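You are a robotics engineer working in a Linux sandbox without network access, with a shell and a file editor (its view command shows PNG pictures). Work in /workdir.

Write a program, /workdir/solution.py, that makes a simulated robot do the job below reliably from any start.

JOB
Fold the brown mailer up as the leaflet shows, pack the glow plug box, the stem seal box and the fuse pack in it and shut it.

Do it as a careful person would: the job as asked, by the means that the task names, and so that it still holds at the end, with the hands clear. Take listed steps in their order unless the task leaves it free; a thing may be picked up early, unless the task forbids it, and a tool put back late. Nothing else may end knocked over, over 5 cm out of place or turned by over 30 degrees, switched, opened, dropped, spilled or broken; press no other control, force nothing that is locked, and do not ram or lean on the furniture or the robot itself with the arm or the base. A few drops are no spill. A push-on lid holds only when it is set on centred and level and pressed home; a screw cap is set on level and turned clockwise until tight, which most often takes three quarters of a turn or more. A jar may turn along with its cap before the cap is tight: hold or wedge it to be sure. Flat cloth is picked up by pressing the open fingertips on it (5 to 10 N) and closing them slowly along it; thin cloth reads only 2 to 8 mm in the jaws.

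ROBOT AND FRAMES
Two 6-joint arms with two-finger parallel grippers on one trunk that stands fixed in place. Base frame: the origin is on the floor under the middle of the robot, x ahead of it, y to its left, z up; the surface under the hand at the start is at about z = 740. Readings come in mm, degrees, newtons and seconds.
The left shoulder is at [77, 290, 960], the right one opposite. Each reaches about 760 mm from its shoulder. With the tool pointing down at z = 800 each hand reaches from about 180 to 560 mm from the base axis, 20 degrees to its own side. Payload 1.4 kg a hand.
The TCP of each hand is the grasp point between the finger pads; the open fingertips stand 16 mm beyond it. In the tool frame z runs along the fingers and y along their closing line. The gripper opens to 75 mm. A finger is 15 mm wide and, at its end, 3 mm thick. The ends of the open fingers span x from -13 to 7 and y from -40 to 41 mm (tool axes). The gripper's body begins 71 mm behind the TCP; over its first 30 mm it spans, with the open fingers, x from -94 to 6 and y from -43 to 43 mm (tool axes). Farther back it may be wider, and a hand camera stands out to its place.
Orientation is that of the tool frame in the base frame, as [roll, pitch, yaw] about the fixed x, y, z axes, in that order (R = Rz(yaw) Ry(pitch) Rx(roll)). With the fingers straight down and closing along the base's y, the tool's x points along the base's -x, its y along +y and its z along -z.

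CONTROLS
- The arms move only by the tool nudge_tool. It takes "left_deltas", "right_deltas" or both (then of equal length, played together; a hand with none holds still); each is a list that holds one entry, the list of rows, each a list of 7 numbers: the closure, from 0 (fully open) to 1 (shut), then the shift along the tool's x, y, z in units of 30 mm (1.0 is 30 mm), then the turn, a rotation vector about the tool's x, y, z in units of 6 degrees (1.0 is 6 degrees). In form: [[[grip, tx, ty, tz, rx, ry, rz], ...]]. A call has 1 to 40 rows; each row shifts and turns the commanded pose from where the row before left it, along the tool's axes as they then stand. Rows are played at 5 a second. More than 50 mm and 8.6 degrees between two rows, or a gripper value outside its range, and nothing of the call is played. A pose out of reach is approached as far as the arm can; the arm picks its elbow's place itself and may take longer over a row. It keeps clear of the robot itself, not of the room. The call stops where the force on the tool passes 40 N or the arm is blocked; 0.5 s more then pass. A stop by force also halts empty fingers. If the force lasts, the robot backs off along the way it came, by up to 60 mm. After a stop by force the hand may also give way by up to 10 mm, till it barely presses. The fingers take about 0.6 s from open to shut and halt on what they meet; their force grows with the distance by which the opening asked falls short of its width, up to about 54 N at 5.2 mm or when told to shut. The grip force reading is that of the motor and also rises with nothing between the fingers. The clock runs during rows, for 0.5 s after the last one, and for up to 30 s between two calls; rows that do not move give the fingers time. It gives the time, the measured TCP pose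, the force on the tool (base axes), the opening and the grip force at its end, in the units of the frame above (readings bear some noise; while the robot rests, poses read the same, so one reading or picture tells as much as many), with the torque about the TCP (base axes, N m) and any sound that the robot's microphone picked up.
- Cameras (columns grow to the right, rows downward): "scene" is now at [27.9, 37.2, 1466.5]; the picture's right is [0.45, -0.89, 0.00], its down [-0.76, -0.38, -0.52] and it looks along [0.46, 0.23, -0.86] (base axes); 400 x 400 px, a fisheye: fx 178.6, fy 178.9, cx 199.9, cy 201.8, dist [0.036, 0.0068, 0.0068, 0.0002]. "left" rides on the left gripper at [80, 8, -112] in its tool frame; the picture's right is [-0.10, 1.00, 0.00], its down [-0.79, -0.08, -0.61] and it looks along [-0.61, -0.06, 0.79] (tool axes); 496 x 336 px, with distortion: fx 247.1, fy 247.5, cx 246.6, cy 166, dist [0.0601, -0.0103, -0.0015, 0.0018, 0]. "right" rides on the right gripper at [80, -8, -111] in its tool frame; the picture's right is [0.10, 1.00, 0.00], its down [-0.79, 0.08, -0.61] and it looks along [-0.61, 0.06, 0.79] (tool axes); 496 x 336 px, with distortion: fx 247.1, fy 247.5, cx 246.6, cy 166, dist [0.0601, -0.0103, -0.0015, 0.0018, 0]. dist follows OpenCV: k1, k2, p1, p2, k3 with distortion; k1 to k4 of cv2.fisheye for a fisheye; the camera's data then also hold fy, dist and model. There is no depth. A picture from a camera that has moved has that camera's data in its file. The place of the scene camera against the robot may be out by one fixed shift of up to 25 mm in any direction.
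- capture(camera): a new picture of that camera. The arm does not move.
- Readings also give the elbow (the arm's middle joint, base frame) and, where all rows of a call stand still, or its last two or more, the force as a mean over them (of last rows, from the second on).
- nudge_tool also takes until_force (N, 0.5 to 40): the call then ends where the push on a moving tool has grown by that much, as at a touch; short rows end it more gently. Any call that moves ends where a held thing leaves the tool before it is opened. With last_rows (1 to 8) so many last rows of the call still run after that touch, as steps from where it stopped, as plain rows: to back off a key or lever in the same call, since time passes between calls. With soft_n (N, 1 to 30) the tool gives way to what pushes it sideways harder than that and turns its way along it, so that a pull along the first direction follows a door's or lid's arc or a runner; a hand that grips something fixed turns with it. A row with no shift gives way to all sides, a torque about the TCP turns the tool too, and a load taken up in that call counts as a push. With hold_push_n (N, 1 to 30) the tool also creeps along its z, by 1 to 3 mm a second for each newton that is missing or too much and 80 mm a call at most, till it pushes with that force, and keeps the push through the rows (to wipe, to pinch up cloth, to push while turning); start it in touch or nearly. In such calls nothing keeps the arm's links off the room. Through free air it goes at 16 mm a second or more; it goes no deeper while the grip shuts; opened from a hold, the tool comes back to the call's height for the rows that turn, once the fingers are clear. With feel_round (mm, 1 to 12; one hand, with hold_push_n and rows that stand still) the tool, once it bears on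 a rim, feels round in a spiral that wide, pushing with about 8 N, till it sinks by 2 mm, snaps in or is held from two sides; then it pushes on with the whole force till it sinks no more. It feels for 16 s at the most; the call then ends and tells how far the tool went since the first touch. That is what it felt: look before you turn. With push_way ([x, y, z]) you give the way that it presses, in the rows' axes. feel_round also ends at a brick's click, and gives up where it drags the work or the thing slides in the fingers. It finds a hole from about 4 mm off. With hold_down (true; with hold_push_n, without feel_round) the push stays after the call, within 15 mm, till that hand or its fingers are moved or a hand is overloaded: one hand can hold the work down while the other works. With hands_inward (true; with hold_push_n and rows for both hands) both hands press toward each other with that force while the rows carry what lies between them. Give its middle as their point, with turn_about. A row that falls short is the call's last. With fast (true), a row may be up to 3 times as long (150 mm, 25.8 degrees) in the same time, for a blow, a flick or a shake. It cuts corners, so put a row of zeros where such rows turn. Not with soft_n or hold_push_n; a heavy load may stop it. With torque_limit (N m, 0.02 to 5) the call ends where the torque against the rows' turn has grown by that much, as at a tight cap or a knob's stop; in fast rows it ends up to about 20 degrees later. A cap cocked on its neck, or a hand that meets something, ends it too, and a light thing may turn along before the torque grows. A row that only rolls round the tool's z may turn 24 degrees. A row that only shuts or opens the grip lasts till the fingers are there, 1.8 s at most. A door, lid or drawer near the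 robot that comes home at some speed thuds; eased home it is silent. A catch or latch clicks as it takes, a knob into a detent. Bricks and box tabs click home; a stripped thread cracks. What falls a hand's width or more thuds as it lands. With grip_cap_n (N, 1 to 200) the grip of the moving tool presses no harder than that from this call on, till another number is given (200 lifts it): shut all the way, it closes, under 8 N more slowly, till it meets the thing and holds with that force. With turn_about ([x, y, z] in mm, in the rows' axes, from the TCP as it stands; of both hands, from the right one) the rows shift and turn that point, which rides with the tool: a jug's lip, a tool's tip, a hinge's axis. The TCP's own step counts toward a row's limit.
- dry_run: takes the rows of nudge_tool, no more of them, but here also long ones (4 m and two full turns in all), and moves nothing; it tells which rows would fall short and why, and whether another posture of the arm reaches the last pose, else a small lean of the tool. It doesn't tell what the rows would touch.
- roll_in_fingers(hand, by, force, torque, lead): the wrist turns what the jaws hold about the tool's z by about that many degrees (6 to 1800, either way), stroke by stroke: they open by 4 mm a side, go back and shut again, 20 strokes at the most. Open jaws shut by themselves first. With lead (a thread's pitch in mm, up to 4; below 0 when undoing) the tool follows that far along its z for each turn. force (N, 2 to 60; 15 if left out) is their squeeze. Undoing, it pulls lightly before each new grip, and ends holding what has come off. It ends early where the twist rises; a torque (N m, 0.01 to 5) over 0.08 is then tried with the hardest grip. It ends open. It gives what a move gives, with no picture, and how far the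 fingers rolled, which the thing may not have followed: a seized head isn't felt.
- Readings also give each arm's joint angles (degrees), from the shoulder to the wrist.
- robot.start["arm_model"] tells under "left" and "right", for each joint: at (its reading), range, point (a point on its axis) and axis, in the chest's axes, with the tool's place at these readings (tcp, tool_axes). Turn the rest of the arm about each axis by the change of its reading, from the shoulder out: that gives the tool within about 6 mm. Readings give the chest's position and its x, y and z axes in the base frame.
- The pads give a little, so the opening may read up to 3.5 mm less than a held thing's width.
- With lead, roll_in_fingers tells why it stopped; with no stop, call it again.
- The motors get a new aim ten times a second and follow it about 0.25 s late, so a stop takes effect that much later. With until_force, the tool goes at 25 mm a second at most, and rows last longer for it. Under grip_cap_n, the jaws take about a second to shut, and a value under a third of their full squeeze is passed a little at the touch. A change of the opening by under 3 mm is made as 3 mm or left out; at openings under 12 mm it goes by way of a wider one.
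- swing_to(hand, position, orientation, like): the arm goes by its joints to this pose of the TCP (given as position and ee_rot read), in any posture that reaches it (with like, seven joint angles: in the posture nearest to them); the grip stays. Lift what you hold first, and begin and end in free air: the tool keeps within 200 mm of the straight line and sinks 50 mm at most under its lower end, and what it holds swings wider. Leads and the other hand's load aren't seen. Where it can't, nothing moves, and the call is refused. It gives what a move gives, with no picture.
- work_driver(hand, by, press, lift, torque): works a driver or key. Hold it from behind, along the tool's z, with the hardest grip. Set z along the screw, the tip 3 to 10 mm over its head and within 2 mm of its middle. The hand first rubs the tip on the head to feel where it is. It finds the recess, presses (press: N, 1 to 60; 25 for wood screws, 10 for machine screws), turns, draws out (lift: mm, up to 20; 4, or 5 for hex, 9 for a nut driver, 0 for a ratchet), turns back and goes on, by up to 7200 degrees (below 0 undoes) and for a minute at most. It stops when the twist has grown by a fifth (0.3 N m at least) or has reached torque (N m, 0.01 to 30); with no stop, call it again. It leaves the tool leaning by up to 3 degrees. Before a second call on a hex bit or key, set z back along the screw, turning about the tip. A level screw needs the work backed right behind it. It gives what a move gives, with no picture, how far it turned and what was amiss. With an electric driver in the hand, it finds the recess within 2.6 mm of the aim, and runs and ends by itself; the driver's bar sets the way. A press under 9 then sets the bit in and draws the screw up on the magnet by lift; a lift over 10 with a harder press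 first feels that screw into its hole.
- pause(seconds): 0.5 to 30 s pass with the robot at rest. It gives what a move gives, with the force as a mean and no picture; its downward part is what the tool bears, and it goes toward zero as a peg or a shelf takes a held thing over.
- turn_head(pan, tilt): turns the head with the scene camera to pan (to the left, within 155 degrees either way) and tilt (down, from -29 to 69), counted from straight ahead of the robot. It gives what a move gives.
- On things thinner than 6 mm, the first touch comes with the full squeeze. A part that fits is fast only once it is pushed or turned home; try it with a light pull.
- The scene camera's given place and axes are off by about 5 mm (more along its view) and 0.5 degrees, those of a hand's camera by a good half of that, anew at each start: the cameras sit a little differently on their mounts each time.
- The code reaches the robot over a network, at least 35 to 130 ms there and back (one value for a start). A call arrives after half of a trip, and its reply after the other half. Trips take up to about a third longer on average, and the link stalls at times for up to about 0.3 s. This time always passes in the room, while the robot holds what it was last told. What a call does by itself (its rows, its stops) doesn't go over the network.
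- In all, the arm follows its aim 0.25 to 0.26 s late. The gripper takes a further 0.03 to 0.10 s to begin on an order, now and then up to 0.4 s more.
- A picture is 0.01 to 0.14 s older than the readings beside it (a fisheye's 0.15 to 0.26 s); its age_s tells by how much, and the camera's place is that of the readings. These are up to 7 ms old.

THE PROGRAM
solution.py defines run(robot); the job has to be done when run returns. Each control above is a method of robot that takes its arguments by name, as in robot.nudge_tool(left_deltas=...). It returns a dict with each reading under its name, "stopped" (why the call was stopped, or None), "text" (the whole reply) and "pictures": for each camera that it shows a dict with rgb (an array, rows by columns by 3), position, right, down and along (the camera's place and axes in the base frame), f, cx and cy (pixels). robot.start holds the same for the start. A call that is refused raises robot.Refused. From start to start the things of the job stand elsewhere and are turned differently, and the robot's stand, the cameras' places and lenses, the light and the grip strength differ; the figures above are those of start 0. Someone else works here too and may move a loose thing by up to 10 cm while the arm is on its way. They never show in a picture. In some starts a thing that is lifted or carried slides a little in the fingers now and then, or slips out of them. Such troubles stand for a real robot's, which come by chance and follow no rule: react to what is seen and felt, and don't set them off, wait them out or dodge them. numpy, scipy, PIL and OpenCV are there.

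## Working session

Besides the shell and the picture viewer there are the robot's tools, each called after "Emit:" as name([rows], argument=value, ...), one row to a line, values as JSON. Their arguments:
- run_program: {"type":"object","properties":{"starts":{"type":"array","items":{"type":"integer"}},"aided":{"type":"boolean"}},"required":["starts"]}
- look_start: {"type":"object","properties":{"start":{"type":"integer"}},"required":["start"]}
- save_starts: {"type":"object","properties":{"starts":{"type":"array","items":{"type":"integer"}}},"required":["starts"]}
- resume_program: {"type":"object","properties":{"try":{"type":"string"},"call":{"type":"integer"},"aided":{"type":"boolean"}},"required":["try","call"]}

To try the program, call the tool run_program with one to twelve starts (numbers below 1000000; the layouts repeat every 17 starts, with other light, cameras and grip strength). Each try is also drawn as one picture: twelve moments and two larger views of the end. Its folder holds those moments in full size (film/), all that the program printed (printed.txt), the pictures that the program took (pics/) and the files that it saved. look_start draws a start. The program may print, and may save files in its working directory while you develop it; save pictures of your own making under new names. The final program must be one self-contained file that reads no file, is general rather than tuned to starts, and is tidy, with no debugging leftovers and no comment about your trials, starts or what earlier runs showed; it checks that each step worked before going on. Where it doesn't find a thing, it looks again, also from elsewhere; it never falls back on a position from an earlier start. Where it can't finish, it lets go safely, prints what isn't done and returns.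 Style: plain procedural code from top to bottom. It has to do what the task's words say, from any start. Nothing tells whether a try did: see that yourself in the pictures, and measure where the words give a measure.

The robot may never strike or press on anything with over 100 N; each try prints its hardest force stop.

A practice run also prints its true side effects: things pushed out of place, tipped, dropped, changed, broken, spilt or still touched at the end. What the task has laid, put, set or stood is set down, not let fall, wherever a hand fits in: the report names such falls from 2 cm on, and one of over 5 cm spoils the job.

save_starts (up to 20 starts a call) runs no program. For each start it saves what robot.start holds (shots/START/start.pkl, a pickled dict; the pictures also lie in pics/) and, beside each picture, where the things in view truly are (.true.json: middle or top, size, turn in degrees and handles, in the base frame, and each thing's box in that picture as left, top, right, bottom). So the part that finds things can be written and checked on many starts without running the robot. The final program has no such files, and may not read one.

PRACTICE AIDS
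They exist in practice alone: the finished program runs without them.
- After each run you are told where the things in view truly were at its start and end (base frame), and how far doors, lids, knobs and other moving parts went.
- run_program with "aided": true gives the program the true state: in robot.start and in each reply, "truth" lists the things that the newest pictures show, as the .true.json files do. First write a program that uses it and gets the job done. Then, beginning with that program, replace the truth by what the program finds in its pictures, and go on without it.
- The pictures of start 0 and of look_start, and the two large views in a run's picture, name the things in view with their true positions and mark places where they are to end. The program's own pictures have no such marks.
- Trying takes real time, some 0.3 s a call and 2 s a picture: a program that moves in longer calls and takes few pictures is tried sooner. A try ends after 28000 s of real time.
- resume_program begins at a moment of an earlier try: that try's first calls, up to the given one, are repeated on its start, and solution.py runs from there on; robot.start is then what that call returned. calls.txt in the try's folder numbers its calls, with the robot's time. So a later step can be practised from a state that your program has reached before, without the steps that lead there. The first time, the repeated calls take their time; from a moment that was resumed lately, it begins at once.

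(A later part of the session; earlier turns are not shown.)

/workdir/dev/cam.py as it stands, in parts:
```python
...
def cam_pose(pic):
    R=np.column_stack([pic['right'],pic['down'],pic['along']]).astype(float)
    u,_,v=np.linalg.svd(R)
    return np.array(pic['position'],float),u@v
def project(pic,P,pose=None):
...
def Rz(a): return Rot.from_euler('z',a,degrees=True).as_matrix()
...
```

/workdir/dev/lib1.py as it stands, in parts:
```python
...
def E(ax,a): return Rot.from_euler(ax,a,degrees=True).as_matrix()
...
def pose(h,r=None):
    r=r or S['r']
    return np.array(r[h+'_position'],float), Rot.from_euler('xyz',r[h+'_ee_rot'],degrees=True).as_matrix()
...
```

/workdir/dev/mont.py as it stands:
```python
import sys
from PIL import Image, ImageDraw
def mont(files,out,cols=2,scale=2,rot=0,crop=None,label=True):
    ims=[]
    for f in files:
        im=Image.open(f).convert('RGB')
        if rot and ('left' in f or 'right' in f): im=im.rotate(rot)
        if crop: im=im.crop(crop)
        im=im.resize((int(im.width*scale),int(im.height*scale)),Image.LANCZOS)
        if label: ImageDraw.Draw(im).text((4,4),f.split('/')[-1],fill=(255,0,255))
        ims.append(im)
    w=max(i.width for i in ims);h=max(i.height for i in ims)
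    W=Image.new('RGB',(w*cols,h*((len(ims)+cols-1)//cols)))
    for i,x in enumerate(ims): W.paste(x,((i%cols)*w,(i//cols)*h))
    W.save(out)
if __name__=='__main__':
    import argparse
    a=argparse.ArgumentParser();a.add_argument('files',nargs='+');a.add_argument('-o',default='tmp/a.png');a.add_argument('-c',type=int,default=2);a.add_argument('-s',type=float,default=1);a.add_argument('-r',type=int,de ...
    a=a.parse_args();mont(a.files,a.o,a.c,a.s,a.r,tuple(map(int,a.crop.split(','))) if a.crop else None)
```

```bash
cd /workdir && ls runs/024_start8 runs/024_start8/pics | head -80; cat runs/024_start8/log.txt | head -20; python3 -c "
import pickle
R=pickle.load(open('runs/024_start8/rec.pkl','rb'))
print(len(R)); print(R[1]['pic'].keys()); print({k:v for k,v in R[1]['pic'].items() if k!='rgb'}); print(R[1]['r']); 
for t in R[0]['truth']: print(t)
"
```

```text
runs/024_start8:
calls.txt
film
film.png
kd.pkl
log.txt
pics
printed.txt
rec.pkl
solution.py
state.pkl

runs/024_start8/pics:
000_left.json
000_left.png
000_right.json
000_right.png
000_scene.json
000_scene.png
003_scene.json
003_scene.png
005_left.json
005_left.png
007_left.json
007_left.png
010_left.json
010_left.png
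012_left.json
012_left.png
014_left.json
014_left.png
017_left.json
017_left.png
019_left.json
019_left.png
022_left.json
022_left.png
024_left.json
024_left.png
026_left.json
026_left.png
029_left.json
029_left.png
031_left.json
031_left.png
033_left.json
033_left.png
036_left.json
036_left.png
038_left.json
038_left.png
040_left.json
040_left.png
043_left.json
043_left.png
045_left.json
045_left.png
047_left.json
047_left.png
050_left.json
050_left.png
052_left.json
052_left.png
055_left.json
055_left.png
059_right.json
059_right.png
061_right.json
061_right.png
063_right.json
063_right.png
065_right.json
065_right.png
068_right.json
068_right.png
070_right.json
070_right.png
073_right.json
073_right.png
075_right.json
[2] 4.1  l tip[-319. -155.  194.] F[-2.  2.  1.] o75 r tip[423.  15. 195.] F[-1.  0. -2.] o75  | box [378.0, 36.0, 741.0] -103.0 tilt 0 
[3] snap scene box [378.0, 36.0, 741.0] -103.0 tilt 0 
[4] 6.9  l tip[-147.  -66.  105.] F[ 0.  4. -0.] o30  | box [378.0, 36.0, 741.0] -103.0 tilt 0 
[5] snap left box [378.0, 36.0, 741.0] -103.0 tilt 0 
[6] 8.5  l tip[-68.  16.  75.] F[ 1.  5. -0.] o74  | box [378.0, 36.0, 741.0] -103.0 tilt 0 
[7] snap left box [378.0, 36.0, 741.0] -103.0 tilt 0 
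[8] 10.4  l tip[ -7. -56.  62.] F[-1. -3.  1.] o30  | box [378.0, 36.0, 741.0] -103.0 tilt 0 
[9] snap left box [378.0, 36.0, 741.0] -103.0 tilt 0 
[10] 12.4  l tip[-127.  -47.  129.] F[ 1. -5.  1.] o75  | box [378.0, 36.0, 741.0] -103.0 tilt 0 
[11] snap left box [378.0, 36.0, 741.0] -103.0 tilt 0 
[12] 14.4  l tip[ -6. -34. 114.] F[ 1.  3. -0.] o30  | box [378.0, 36.0, 741.0] -103.0 tilt 0 
[13] snap left box [378.0, 36.0, 741.0] -103.0 tilt 0 
[14] 15.9  l tip[-39. -37.  84.] F[ 1.  3. -2.] o74  | box [378.0, 36.0, 741.0] -103.0 tilt 0 
[15] snap left box [378.0, 36.0, 741.0] -103.0 tilt 0 
[16] 19.2  l tip[-115.  -18.   74.] F[-0. -1.  1.] o30  | box [378.0, 36.0, 741.0] -103.0 tilt 0 
[17] snap left box [378.0, 36.0, 741.0] -103.0 tilt 0 
[18] 20.9  l tip[-29. -86.  62.] F[ 1.  3. -1.] o75  | box [378.0, 36.0, 741.0] -103.0 tilt 0 
[19] snap left box [378.0, 36.0, 741.0] -103.0 tilt 0 
[20] 22.9  l tip[ -81. -108.  118.] F[1. 2. 1.] o30  | box [378.0, 36.0, 741.0] -103.0 tilt 0 
[21] snap left box [378.0, 36.0, 741.0] -103.0 tilt 0 
45
dict_keys(['position', 'right', 'down', 'along', 'f', 'cx', 'cy', 'fy', 'dist', 'model', 'age_s', 'rgb'])
{'position': array([281.5, 240.5, 974.7]), 'right': array([0.6675, 0.7407, 0.0767]), 'down': array([ 0.5617, -0.5685,  0.6011]), 'along': array([ 0.4889, -0.3582, -0.7955]), 'f': 247.1, 'cx': 246.6, 'cy': 166.0, 'fy': 247.5, 'dist': array([ 0.0601, -0.0103, -0.0015,  0.0018,  0.    ]), 'model': 'radial', 'age_s': 0.088}
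{'stopped': None, 'text': "t: 6.9\nleft_position: [345.8, 193.5, 861.4]\nleft_ee_rot: [175.6, -0.3, 143.5]\nleft_contact_force: [-3.7, 1.2, 0.2]\nleft_mean force: [-2.74, 1.06, -0.03]\nleft_moment: [-0.01, 0.01, 0.0]\nleft_opening: 30.2\nleft_gripper_force: 0.0\nleft_joint angles: [24.5, 21.2, 0.0, 107.2, 51.0, 94.4, -12.0]\nleft_elbow: [165.0, 251.9, 1206.0]\nright_position: [298.3, -379.6, 950.7]\nright_ee_rot: [-180.0, -0.1, -179.4]\nright_contact_force: [-0.6, 0.3, 1.0]\nright_mean force: [-0.24, -0.48, 1.29]\nright_moment: [0.02, 0.02, 0.03]\nright_opening: 75.0\nright_gripper_force: 0.2\nright_joint angles: [-15.6, 5.1, 0.0, 105.9, 69.1, 90.1, -16.2]\nright_elbow: [102.1, -312.1, 1223.0]\nleft joints allow a turn about the tool's z of: [110.0, -130.0]\nchest position: [-0.2, 0.1, 959.9]\nchest axes: [[1.0, 0.0, 0.0], [0.0, 1.0, 0.0], [0.0, 0.0, 1.0]]\nhead pan, tilt: [0.1, 60.1]", 't': 6.9, 'left_position': [345.8, 193.5, 861.4], 'left_ee_rot': [175.6, -0.3, 143.5], 'left_contact_force': [-3.7, 1.2, 0.2], 'left_mean force': [-2.74, 1.06, -0.03], 'left_moment': [-0.01, 0.01, 0.0], 'left_opening': 30.2, 'left_gripper_force': 0.0, 'left_joint angles': [24.5, 21.2, 0.0, 107.2, 51.0, 94.4, -12.0], 'left_elbow': [165.0, 251.9, 1206.0], 'right_position': [298.3, -379.6, 950.7], 'right_ee_rot': [-180.0, -0.1, -179.4], 'right_contact_force': [-0.6, 0.3, 1.0], 'right_mean force': [-0.24, -0.48, 1.29], 'right_moment': [0.02, 0.02, 0.03], 'right_opening': 75.0, 'right_gripper_force': 0.2, 'right_joint angles': [-15.6, 5.1, 0.0, 105.9, 69.1, 90.1, -16.2], 'right_elbow': [102.1, -312.1, 1223.0], "left joints allow a turn about the tool's z of": [110.0, -130.0], 'chest position': [-0.2, 0.1, 959.9], 'chest axes': [[1.0, 0.0, 0.0], [0.0, 1.0, 0.0], [0.0, 0.0, 1.0]], 'head pan, tilt':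 [0.1, 60.1]}
{'name': 'brown mailer', 'centre': [378.0, 36.0, 741.0], 'size': [206.0, 123.0, 3.0], 'yaw': -103.0, 'tilt': 0, 'foot_top_z': [740.0, 743.0]}
{'name': 'glow plug box', 'centre': [445.0, 345.0, 748.0], 'size': [115.0, 42.0, 17.0], 'yaw': -122.0, 'tilt': 0, 'foot_top_z': [740.0, 757.0]}
{'name': 'brown mailer inside', 'top': [382.0, 36.0, 743.0], 'size': [162.0, 96.0], 'yaw': -103.0}
{'name': 'stem seal box', 'centre': [462.0, -306.0, 748.0], 'size': [85.0, 54.0, 17.0], 'yaw': 48.0, 'tilt': 0, 'foot_top_z': [740.0, 757.0]}
{'name': 'fuse pack', 'centre': [590.0, -376.0, 748.0], 'size': [76.0, 46.0, 17.0], 'yaw': -101.0, 'tilt': 0, 'foot_top_z': [740.0, 757.0]}
{'name': 'brown mailer left inner wall', 'centre': [428.0, 250.0, 741.0], 'handles': [[434.0, 277.0, 741.0]], 'moves': 'turns', 'axis': [0.97, -0.23, 0.0], 'pivot': [419.0, 215.0, 741.0], 'now': 0.0, 'shut_open': [90.0, 0.0]}
{'name': 'brown mailer right inner wall', 'centre': [328.0, -177.0, 741.0], 'handles': [[322.0, -205.0, 741.0]], 'moves': 'turns', 'axis': [-0.97, 0.23, 0.0], 'pivot': [337.0, -142.0, 741.0], 'now': 0.0, 'shut_open': [90.0, 0.0]}
{'name': 'brown mailer left front ear', 'centre': [313.0, 183.0, 741.0], 'handles': [[321.0, 203.0, 741.0]], 'moves': 'turns', 'axis': [0.97, -0.23, 0.0], 'pivot': [304.0, 156.0, 741.0], 'now': -0.0, 'shut_open': [90.0, 0.0]}
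{'name': 'brown mailer left wall top', 'centre': [419.0, 212.0, 741.0], 'moves': 'turns', 'axis': [0.97, -0.23, 0.0], 'pivot': [418.0, 208.0, 741.0], 'now': 0.0, 'shut_open': [90.0, 0.0]}
{'name': 'brown mailer right wall top', 'centre': [337.0, -139.0, 741.0], 'moves': 'turns', 'axis': [-0.97, 0.23, 0.0], 'pivot': [338.0, -135.0, 741.0], 'now': 0.0, 'shut_open': [90.0, 0.0]}
{'name': 'brown mailer left outer wall', 'centre': [410.0, 173.0, 741.0], 'moves': 'turns', 'axis': [0.97, -0.23, 0.0], 'pivot': [401.0, 137.0, 741.0], 'now': 0.0, 'shut_open': [90.0, 0.0]}
{'name': 'brown mailer right outer wall', 'centre': [346.0, -100.0, 741.0], 'moves': 'turns', 'axis': [-0.97, 0.23, 0.0], 'pivot': [355.0, -64.0, 741.0], 'now': 0.0, 'shut_open': [90.0, 0.0]}
{'name': 'brown mailer right back ear', 'centre': [443.0, -110.0, 741.0], 'handles': [[435.0, -130.0, 741.0]], 'moves': 'turns', 'axis': [-0.97, 0.23, 0.0], 'pivot': [452.0, -83.0, 741.0], 'now': 0.0, 'shut_open': [90.0, 0.0]}
{'name': 'brown mailer right front ear', 'centre': [255.0, -66.0, 741.0], 'handles': [[254.0, -88.0, 741.0]], 'moves': 'turns', 'axis': [-0.97, 0.23, 0.0], 'pivot': [259.0, -39.0, 741.0], 'now': -0.0, 'shut_open': [90.0, 0.0]}
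{'name': 'brown mailer left back ear', 'centre': [501.0, 139.0, 741.0], 'handles': [[502.0, 161.0, 741.0]], 'moves': 'turns', 'axis': [0.97, -0.23, 0.0], 'pivot': [497.0, 111.0, 741.0], 'now': 0.0, 'shut_open': [90.0, 0.0]}
{'name': 'brown mailer front wall', 'centre': [283.0, 59.0, 741.0], 'moves': 'turns', 'axis': [0.23, 0.97, 0.0], 'pivot': [318.0, 50.0, 741.0], 'now': 0.0, 'shut_open': [90.0, 0.0]}
```

View /workdir/start0/pics/000_scene.png

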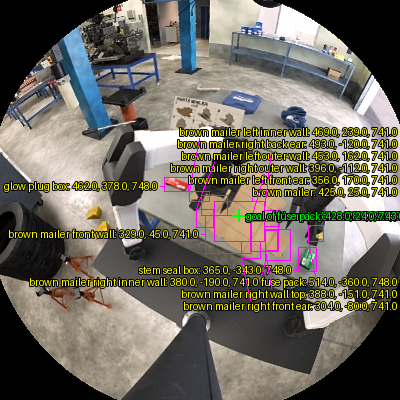

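```bash
cd /workdir && mkdir -p tmp && python3 dev/mont.py runs/024_start8/pics/{005,010,019,029,040,050}_left.png runs/024_start2/pics/*_right.png -c 4 -s 0.6 -o tmp/a.png && python3 - <<'E'
from PIL import Image
im=Image.open('/workdir/tmp/a.png');print(im.size);im.crop((0,0,im.width,805)).save('/workdir/tmp/a.png')
E
python3 dev/mont.py runs/024_start{8,2,11}/pics/003_scene.png -c 3 -s 1.5 --crop 50,50,350,330 -o tmp/b.png
```

```text
(1188, 1608)
```

View /workdir/tmp/a.png

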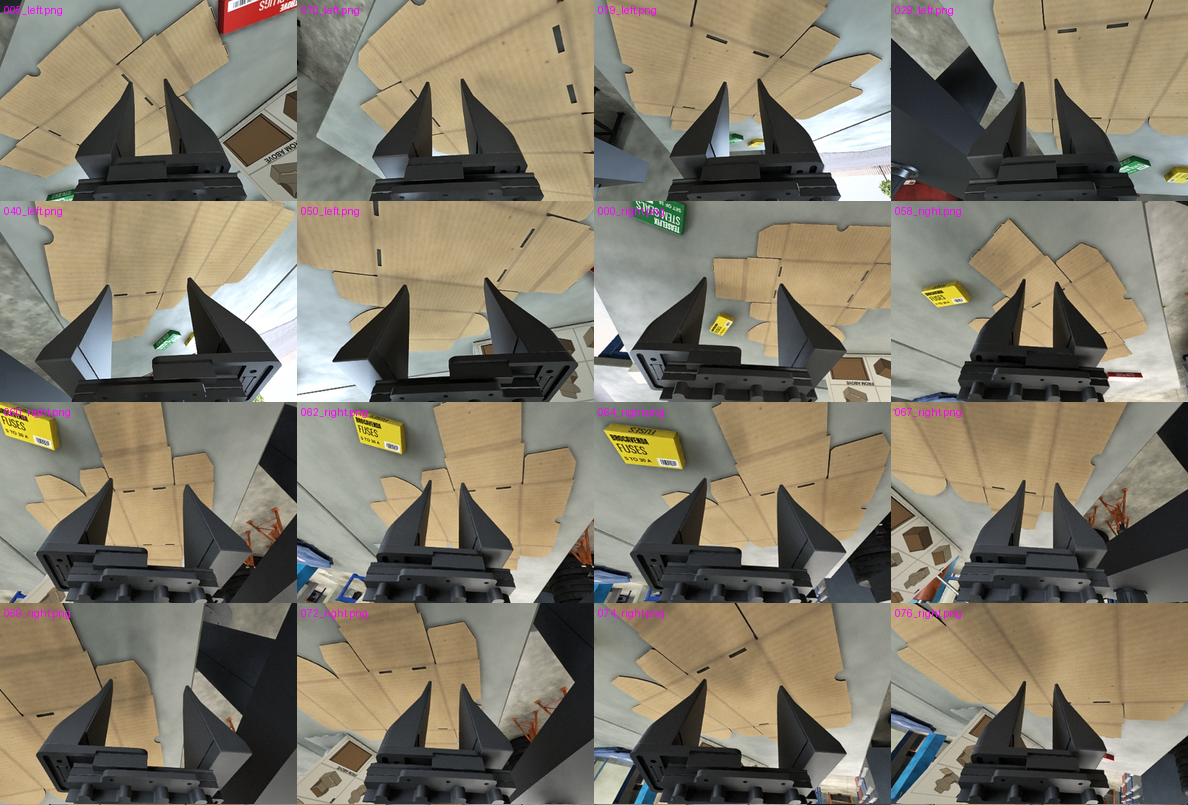

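View /workdir/tmp/b.png

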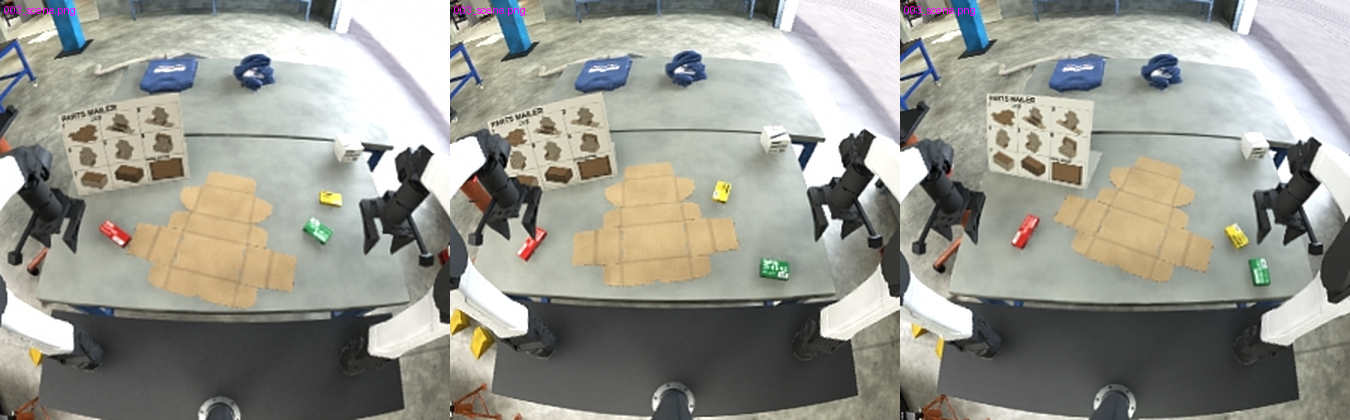

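```bash
cd /workdir && python3 - <<'E'
import pickle,numpy as np,cv2
from PIL import Image
R=pickle.load(open('runs/024_start2/rec.pkl','rb'))
im=R[23]['pic']['rgb']
a=cv2.resize(im[20:180,100:400],None,fx=3,fy=3,interpolation=cv2.INTER_NEAREST)
f=im.astype(float)+1
c=(f[...,0]-f[...,2])/f.sum(-1)
b=cv2.resize(np.clip(c[20:180,100:400]*1000+50,0,255).astype(np.uint8),None,fx=3,fy=3,interpolation=cv2.INTER_NEAREST)
Image.fromarray(np.vstack([a,np.dstack([b]*3)])).save('tmp/a.png')
E
```

```text
(no output)
```

View /workdir/tmp/a.png

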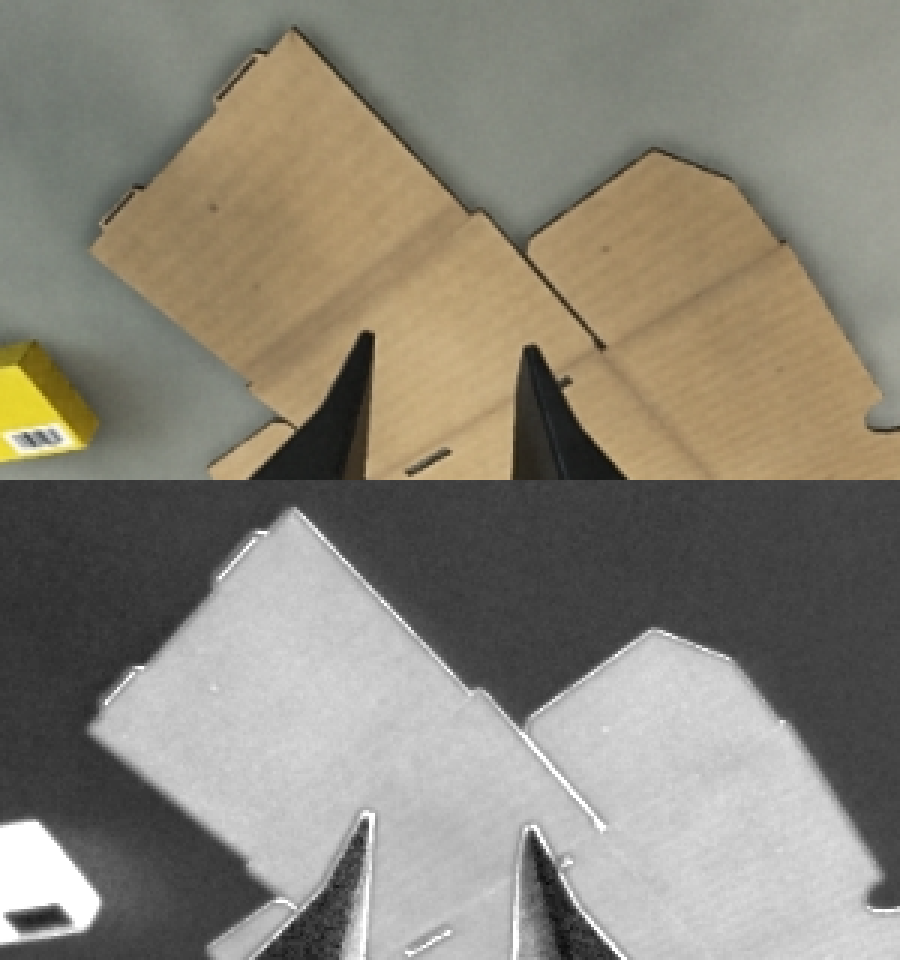

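```bash
cd /workdir && cat > dev/vis.py <<'E'
import numpy as np, cv2
from scipy.spatial import cKDTree
from scipy.spatial.transform import Rotation as Rot
from cam import *
TABLE=740.
def mirror(half): return half+[(-x,y) for x,y in half[::-1]]
def arc(cx,cy,r,a,b,n=5): return [(cx+r*np.cos(t),cy+r*np.sin(t)) for t in np.radians(np.linspace(a,b,n))]
PANELS={'base':(None,(0,1),0,mirror([(103,-61.5),(103,61.5)])),
 'front':('base',(0,-1),61.5,mirror(arc(0,-134.5,11,80,0)+[(100,-134.5),(100,-61.5)])),
 'back':('base',(0,1),61.5,mirror([(100,61.5),(100,134.5)])),
 'lid':('back',(0,1),134.5,mirror([(92,134.5),(92,254)])),
 'tuck':('lid',(0,1),254,mirror([(88,254)]+arc(76,308,12,0,90)))}
EAR=[(99.8,64),(152,64),(157,68),(157,116),(133,130),(99.8,132)]
WING=[(92,136),(110,139),(125,149),(138,162),(155,190),(156,226),(92,250)]
INNER=[(183,-59),(253,-56),(253,-42),(256,-41),(256,-21),(253,-20)]
for s,n in ((-1,'L'),(1,'R')):
    PANELS[n+'fe']=('front',(s,0),99.8,[(s*x,-y) for x,y in EAR])
    PANELS[n+'be']=('back',(s,0),99.8,[(s*x,y) for x,y in EAR])
    PANELS[n+'w']=('lid',(s,0),92,[(s*x,y) for x,y in WING])
    PANELS[n+'o']=('base',(s,0),103,[(s*x,y) for x,y in [(103,-62.5),(176.3,-62.5),(176.3,62.5),(103,62.5)]])
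    PANELS[n+'t']=(n+'o',(s,0),176.3,[(s*x,y) for x,y in [(176.3,-62.5),(183,-62.5),(183,62.5),(176.3,62.5)]])
    PANELS[n+'i']=(n+'t',(s,0),183,[(s*x,y) for x,y in INNER+[(x,-y) for x,y in INNER[::-1]]])
NAMES=list(PANELS)
def rim(step=3.):
    out=[]
    for k,name in enumerate(NAMES):
        P=np.array(PANELS[name][3],float);Q=np.roll(P,-1,0)
        sg=np.sign(np.sum(P[:,0]*Q[:,1]-P[:,1]*Q[:,0]))
        for e,(a,b) in enumerate(zip(P,Q)):
            L=np.linalg.norm(b-a);n=max(1,int(round(L/step)))
            if L<0.1: continue
            for t in (np.arange(n)+.5)/n: out.append([k,*(a+(b-a)*t),*(sg*(b-a)/L),e])
    return np.array(out)
RIM=rim()
def frames(box,folds):
    T={}
    for name,(parent,o,d,_) in PANELS.items():
        if parent is None: T[name]=(Rz(box[2]),np.array([box[0],box[1],TABLE]));continue
        o=np.array([*o,0.]);h=o*d+[0,0,1.5]
        Q=Rot.from_rotvec(np.cross(o,[0,0,1])*np.radians(folds.get(name,0))).as_matrix()
        R,t=T[parent];T[name]=(R@Q,t+R@(h-Q@h))
    return np.array([T[n][0] for n in NAMES]),np.array([T[n][1] for n in NAMES])
def place(T,k,P): return np.einsum('nij,nj->ni',T[0][k],P)+T[1][k]
def silhouette(pic,pose,T):
    "rim points that the camera sees against the background: panel, flat point, pixel, pixel normal"
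    h,w=pic['rgb'].shape[:2];k=RIM[:,0].astype(int);n=len(k)
    P=[np.c_[RIM[:,1:3],np.full(n,z)] for z in (0,3.)]
    X=[place(T,k,p) for p in P];uv=[project(pic,x,pose) for x in X]
    mask=np.zeros((2*h,2*w),np.uint8)
    for j in range(len(NAMES)):
        for u in uv: cv2.fillPoly(mask,[np.int32((u[k==j]*2+.5)*16)],1,shift=4)
    tg=np.einsum('nij,nj->ni',T[0][k],np.c_[RIM[:,3:5],np.zeros(n)])
    d=project(pic,X[0]+tg,pose)-uv[0];d/=np.linalg.norm(d,axis=1)[:,None]+1e-9
    facing=np.sign(np.sum(T[0][k][:,:,2]*(pose[0]-X[0]),1))
    nr=np.c_[-d[:,1],d[:,0]]*facing[:,None]
    top=np.sum((uv[1]-uv[0])*nr,1)>0
    P=np.where(top[:,None],P[1],P[0]);u=np.where(top[:,None],uv[1],uv[0])
    q=(X[0]-pose[0])@pose[1]
    ok=(q[:,2]>0.55*np.linalg.norm(q,axis=1))&(u[:,0]>-30)&(u[:,0]<w+30)&(u[:,1]>-30)&(u[:,1]<h+30)
    for s in (1.5,3):
        t=np.clip(np.round((u+s*nr)*2+.5).astype(int),0,[2*w-1,2*h-1]);ok&=mask[t[:,1],t[:,0]]==0
    return k[ok],P[ok],u[ok],nr[ok],np.nonzero(ok)[0]
def card_edges(pic):
    "pixels and outward normals of the border between brown card and the bare table"
    f=cv2.GaussianBlur(pic['rgb'].astype(np.float32),(0,0),0.6)+2;lum=f.sum(-1)
    a=(f[...,0]-f[...,2])/lum;b=(f[...,0]+f[...,2]-2*f[...,1])/lum
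    brown=(a>0.09)&(a<0.26)&(np.abs(b+0.02)<0.06)&(lum>200)
    ca,cb,cl=np.median(a[brown]),np.median(b[brown]),np.median(lum[brown])
    near=cv2.dilate(cv2.erode(brown.astype(np.uint8),np.ones((5,5))),np.ones((25,25)))>0
    grey=near&(a<ca-0.09)&(lum>0.5*cl)
    if grey.sum()<50: return np.zeros((0,2)),np.zeros((0,2))
    ta,tb=np.median(a[grey]),np.median(b[grey])
    c=(a-ta)/(ca-ta)
    is_card=(np.abs(c-1)<0.4)&(np.abs(b-cb)<0.05)&(lum>0.3*cl)
    is_table=(np.abs(c)<0.35)&(np.abs(b-tb)<0.04)&(lum>0.45*cl)&(lum<1.45*cl)
    c=np.clip(c,0,1).astype(np.float32)
    up=cv2.resize(c,None,fx=4,fy=4,interpolation=cv2.INTER_LINEAR)
    cs=cv2.findContours((up>.5).astype(np.uint8),cv2.RETR_LIST,cv2.CHAIN_APPROX_NONE)[0]
    U=[];N=[]
    for k in cs:
        if len(k)<60: continue
        k=(k[:,0]+.5)/4-.5;d=np.roll(k,-8,0)-np.roll(k,8,0);d/=np.linalg.norm(d,axis=1)[:,None]+1e-9
        U.append(k[::6]);N.append(np.c_[-d[:,1],d[:,0]][::6])
    U=np.vstack(U);N=np.vstack(N);h,w=c.shape
    at=lambda m,p:m[np.clip(np.round(p[:,1]).astype(int),0,h-1),np.clip(np.round(p[:,0]).astype(int),0,w-1)]
    ok=(U>3).all(1)&(U<[w-4,h-4]).all(1)&at(is_table,U+2.5*N)&at(is_table,U+4*N)&at(is_card,U-4*N)
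    return U[ok]+0.125*N[ok],N[ok]
def match(U,N,u,nr,reach):
    d,j=cKDTree(np.c_[u,reach*nr]).query(np.c_[U,reach*N])
    return j,d
def moved(pose,x): return pose[0]+x[:3],Rot.from_rotvec(np.radians(x[3:6])).as_matrix()@pose[1]
def fit(views,state,sigma,reaches=(40,30,20,14,10,7,5,4,3,3)):
    "views: (picture, edges); state(x) gives the panels' frames and the cameras' poses"
    x=np.zeros(len(sigma));sigma=np.array(sigma,float)
    for reach in reaches:
        T,poses=state(x);steps=[state(x+1e-2*s*e) for s,e in zip(sigma,np.eye(len(x)))]
        H=np.eye(len(x));g=-x/sigma;info=[]
        for v,(pic,(U,N)) in enumerate(views):
            k,P,u,nr,idx=silhouette(pic,poses[v],T)
            if len(k)<5 or len(U)<5: info.append(None);continue
            j,d=match(U,N,u,nr,reach)
            r=np.sum((U-u[j])*nr[j],1)
            w=(d<1.5*reach+3)*np.clip(1-(r/reach)**2,0,1)**2/(4+reach**2)
            Jm=np.array([np.sum((project(pic,place(Ts,k,P),ps[v])-u)*nr,1)[j]*100 for Ts,ps in steps]).T
            H+=Jm.T@(Jm*w[:,None]);g+=Jm.T@(w*r);info.append((idx[j],r,w>0,U,u,nr[j]))
        x=x+sigma*np.linalg.solve(H,g)
    return x,np.linalg.inv(H)*np.outer(sigma,sigma),info
def draw(pic,U,u,s=2):
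    im=cv2.resize(pic['rgb'],None,fx=s,fy=s,interpolation=cv2.INTER_CUBIC)
    for p in U: cv2.circle(im,tuple(np.int32((p+.5)*s)),1,(0,0,255),-1)
    for p in u: cv2.circle(im,tuple(np.int32((p+.5)*s)),1,(255,0,0),-1)
    return im
E
cat > dev/fit1.py <<'E'
import pickle,sys,time
from vis import *
from PIL import Image
np.set_printoptions(precision=1,suppress=True,linewidth=200)
OUT={}
for run in ('024_start8','024_start2','024_start11'):
    R=pickle.load(open(f'../runs/{run}/rec.pkl','rb'));m=R[0]['truth'][0];box=(*m['centre'][:2],m['yaw'])
    T=frames(box,{});ims=[];res=[];t0=time.time()
    for r in R:
        pic=r['pic'];E=card_edges(pic);p0=cam_pose(pic)
        x,Cv,info=fit([(pic,E)],lambda x:(T,[moved(p0,x)]),[10]*3+[4]*3)
        i=info[0]
        res.append((x,Cv,i))
        print(r['cam'],x,np.sqrt(np.diag(Cv)),len(E[0]),i[2].sum(),round(i[1][i[2]].std(),2)) if run=='024_start8' else None
        if r['cam']!='scene': ims.append(draw(pic,E[0],i[4]))
    OUT[run]=res
    print(run,time.time()-t0)
    Image.fromarray(np.vstack([np.hstack(ims[i:i+2]) for i in (0,24)])).save(f'../tmp/{run}.png')
pickle.dump(OUT,open('../tmp/fit1.pkl','wb'))
E
cd dev && python3 fit1.py
```

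```text
scene [ 5.3 -0.5 -3.  -0.9 -1.1  0.2] [7.3 9.4 7.3 0.7 0.6 0.5] 403 218 0.34
left [ 4.6 -4.1 -4.3  2.3 -3.  -7. ] [1.5 0.7 1.  0.1 0.4 0.1] 619 486 0.47
left [ 3.5 -6.4 -5.8  2.2 -3.9 -6.9] [1.4 2.4 2.2 0.4 0.3 0.3] 313 271 0.71
left [  3.1  -6.  -10.6   1.2  -5.4  -7.2] [2.6 1.5 4.4 0.7 0.6 0.4] 184 180 0.39
left [ -1.2   1.2 -12.8   2.8  -4.3  -6.7] [1.  1.3 1.6 0.2 0.3 0.1] 468 425 0.59
left [ -2.4  -2.3 -13.1   2.7  -5.3  -5.9] [2.1 5.1 1.6 0.6 0.2 0.5] 462 332 0.57
left [ -4.7   0.2 -13.8   2.8  -5.   -6.2] [0.7 1.7 1.1 0.2 0.2 0.2] 419 329 0.6
left [  7.9 -10.2   0.8   3.3  -5.5  -5.6] [1.  0.7 0.7 0.2 0.2 0.1] 459 422 0.59
left [  9.7 -14.2  -0.5   0.9  -5.6  -6.9] [2.8 1.5 4.4 0.6 0.4 0.4] 244 236 0.54
left [  6.8  -7.6 -11.5   0.3  -6.6  -6.8] [2.2 1.1 2.  0.4 0.6 0.2] 189 189 0.32
left [  7.8 -10.3  -4.9   1.2  -4.1  -7. ] [1.  0.9 0.7 0.2 0.2 0.1] 431 425 0.68
left [  5.2 -15.   -5.9   0.   -4.4  -6.8] [3.5 3.3 4.8 0.8 0.4 0.5] 243 243 0.43
left [ 11.2 -12.1  -4.5   1.3  -5.2  -7.1] [1.3 0.7 1.1 0.2 0.2 0.2] 439 414 0.58
left [ 9.7 -7.8  4.8  3.9 -4.3 -5.7] [1.1 0.8 1.1 0.2 0.2 0.2] 473 411 0.55
left [  3.1 -15.5  12.7   4.7  -4.2  -4.2] [1.1 0.7 0.9 0.2 0.2 0.1] 466 452 0.64
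left [  4.7 -12.6   7.9   4.4  -3.5  -4.8] [0.9 0.8 1.1 0.2 0.2 0.1] 495 328 0.68
left [  4.6 -13.8   2.6   2.6  -4.7  -5.5] [1.7 1.  2.8 0.4 0.3 0.2] 363 331 0.47
left [ 3.  -9.8  0.7  3.3 -3.1 -5.8] [2.  3.1 2.7 0.5 0.3 0.3] 417 296 0.6
left [ 1.3 -1.3 -6.9  1.7 -2.5 -7.3] [2.  4.6 1.7 0.5 0.3 0.4] 476 306 0.58
left [ 1.6 -8.3 -7.8  1.4 -3.3 -7. ] [1.6 2.1 1.1 0.3 0.2 0.2] 432 420 0.57
left [ -7.4   1.3 -10.7   2.1  -2.8  -7.3] [0.8 2.2 1.  0.3 0.2 0.2] 538 372 0.66
left [ -8.6   1.5 -12.9   1.5  -3.8  -7.3] [1.  2.3 0.9 0.3 0.2 0.2] 591 402 0.56
left [  6.  -15.1   0.2   2.   -5.8  -5.7] [2.  2.5 4.4 0.5 0.3 0.3] 319 318 0.34
right [ 1.9 -9.8  1.1 -0.9  1.9 -0.3] [0.8 0.8 0.9 0.2 0.2 0.1] 534 525 0.58
right [  3.5 -11.4  -0.   -1.1   1.9  -0.6] [0.8 0.8 0.7 0.2 0.1 0.1] 647 568 0.73
right [  1.5 -11.   -0.6  -0.9   2.   -0.4] [0.9 0.7 1.  0.2 0.1 0.1] 534 484 0.78
right [  1.8 -11.6   1.   -0.9   2.1  -0.4] [0.7 0.5 0.9 0.2 0.1 0.1] 512 485 0.74
right [ 1.3 -8.   0.7 -0.3  2.2 -0.4] [0.7 0.5 1.  0.2 0.1 0.1] 494 486 0.57
right [  1.9 -13.   -1.3  -0.8   2.2  -0.5] [0.6 0.5 0.8 0.2 0.1 0.1] 607 515 0.77
right [  6.7 -11.3  -1.9  -0.4   1.9  -0.6] [0.8 0.5 0.7 0.2 0.2 0.1] 519 494 0.59
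right [  7.7 -10.5   0.4  -1.2   1.3  -0.3] [1.6 1.1 1.1 0.3 0.3 0.1] 371 338 0.48
right [  3.9 -10.3  -1.3  -0.2   1.5  -0.2] [0.9 1.  1.2 0.3 0.2 0.1] 465 421 0.52
right [  0.4 -10.4   0.7  -0.9   2.   -0.6] [1.2 1.1 1.2 0.2 0.2 0.2] 546 452 0.62
right [  3.3 -10.2   0.6  -1.6   1.2  -0.3] [3.5 2.9 4.7 0.6 0.5 0.4] 241 241 0.48
right [  2.4 -11.2   0.9  -1.2   1.8  -0.1] [0.9 1.1 0.8 0.2 0.2 0.2] 403 397 0.53
right [ 0.5 -9.   0.7 -1.3  1.8 -0.1] [0.8 1.2 1.1 0.2 0.2 0.1] 520 474 0.59
right [ 3.1 -6.6  3.1 -0.7  2.1 -0.3] [2.  1.  1.5 0.2 0.5 0.2] 407 335 0.6
right [  7.5 -11.7   1.2  -1.4   1.6  -0.7] [1.4 1.  0.7 0.3 0.4 0.1] 345 319 0.55
right [  4.6 -12.7  -1.5  -1.5   1.7  -0.1] [1.  0.7 0.7 0.2 0.2 0.1] 543 425 0.61
right [  2.3 -13.9  -1.7  -1.5   1.7   0. ] [0.7 0.8 0.5 0.1 0.1 0.2] 446 418 0.52
right [  2.8 -12.   -2.3  -1.    2.2  -0.2] [0.4 0.5 0.9 0.2 0.1 0.1] 635 498 0.67
right [  5.2 -12.4  -1.4  -1.8   1.2  -0.1] [2.6 2.  2.7 0.5 0.4 0.3] 489 306 0.52
right [  2.  -10.7   1.8  -2.1   1.6  -0.3] [0.9 2.1 0.9 0.3 0.2 0.2] 350 346 0.75
right [  3.1 -13.   -0.1  -0.8   1.5  -0.9] [0.6 0.5 1.1 0.2 0.1 0.1] 388 361 0.51
right [ 2.1 -6.1  1.2  0.1  1.6 -0.1] [1.2 0.7 1.3 0.2 0.3 0.1] 440 415 0.48
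024_start8 1.7446937561035156
024_start2 1.5091822147369385
024_start11 1.486830711364746
```

```bash
cd /workdir/dev && cat > fit2.py <<'E'
import pickle
from vis import *
import vis
np.set_printoptions(precision=1,suppress=True,linewidth=200)
OUT=pickle.load(open('../tmp/fit1.pkl','rb'))
acc={}
for run,res in OUT.items():
    R=pickle.load(open(f'../runs/{run}/rec.pkl','rb'));m=R[0]['truth'][0];box=(*m['centre'][:2],m['yaw']);T=frames(box,{})
    for r,(x,Cv,i) in zip(R,res):
        if r['cam']=='scene': continue
        pic=r['pic'];pose=moved(cam_pose(pic),x)
        # back-project edges on z=743 where the top edge makes the silhouette, else z=740
        U,N=card_edges(pic)
        k,P,u,nr,idx=silhouette(pic,pose,T);j,d=match(U,N,u,nr,5);ok=d<12
        U=U[ok];j=j[ok];Q=P[j].copy()
        for it in range(5):
            f=lambda Q:project(pic,place(T,k[j],Q),pose)
            u0=f(Q);Jm=np.stack([f(Q+[1,0,0])-u0,f(Q+[0,1,0])-u0],-1)
            Q[:,:2]+=np.linalg.solve(Jm,(U-u0)[...,None])[...,0]
        dist=np.linalg.norm(place(T,k[j],Q)-pose[0],axis=1)
        acc.setdefault('Q',[]).append(np.c_[Q,dist])
Q=np.vstack(acc['Q']);Q=Q[Q[:,3]<300]
s=4;im=np.full((480*s//1,275*s,3),255,np.uint8)
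px=lambda p:(int(abs(p[0])*s*16),int((330-p[1])*s*16))
for g in range(-140,330,10): cv2.line(im,px((0,g)),px((275,g)),(225,225,225) if g%50 else (160,160,160),1,shift=4)
for g in range(0,275,10): cv2.line(im,px((g,-150)),px((g,330)),(225,225,225) if g%50 else (160,160,160),1,shift=4)
for q in Q: a=px(q);im[min(a[1]//16,im.shape[0]-1),min(a[0]//16,im.shape[1]-1)]=(255,0,0) if q[2]>1 else (0,0,255)
for n,p in PANELS.items(): cv2.polylines(im,[np.array([px(q) for q in p[3]])],True,(0,160,0),1,shift=4)
from PIL import Image
Image.fromarray(np.hstack([im[:960,:700],im[960:]])).save('../tmp/a.png')
E
python3 fit2.py
```

```text
(no output)
```

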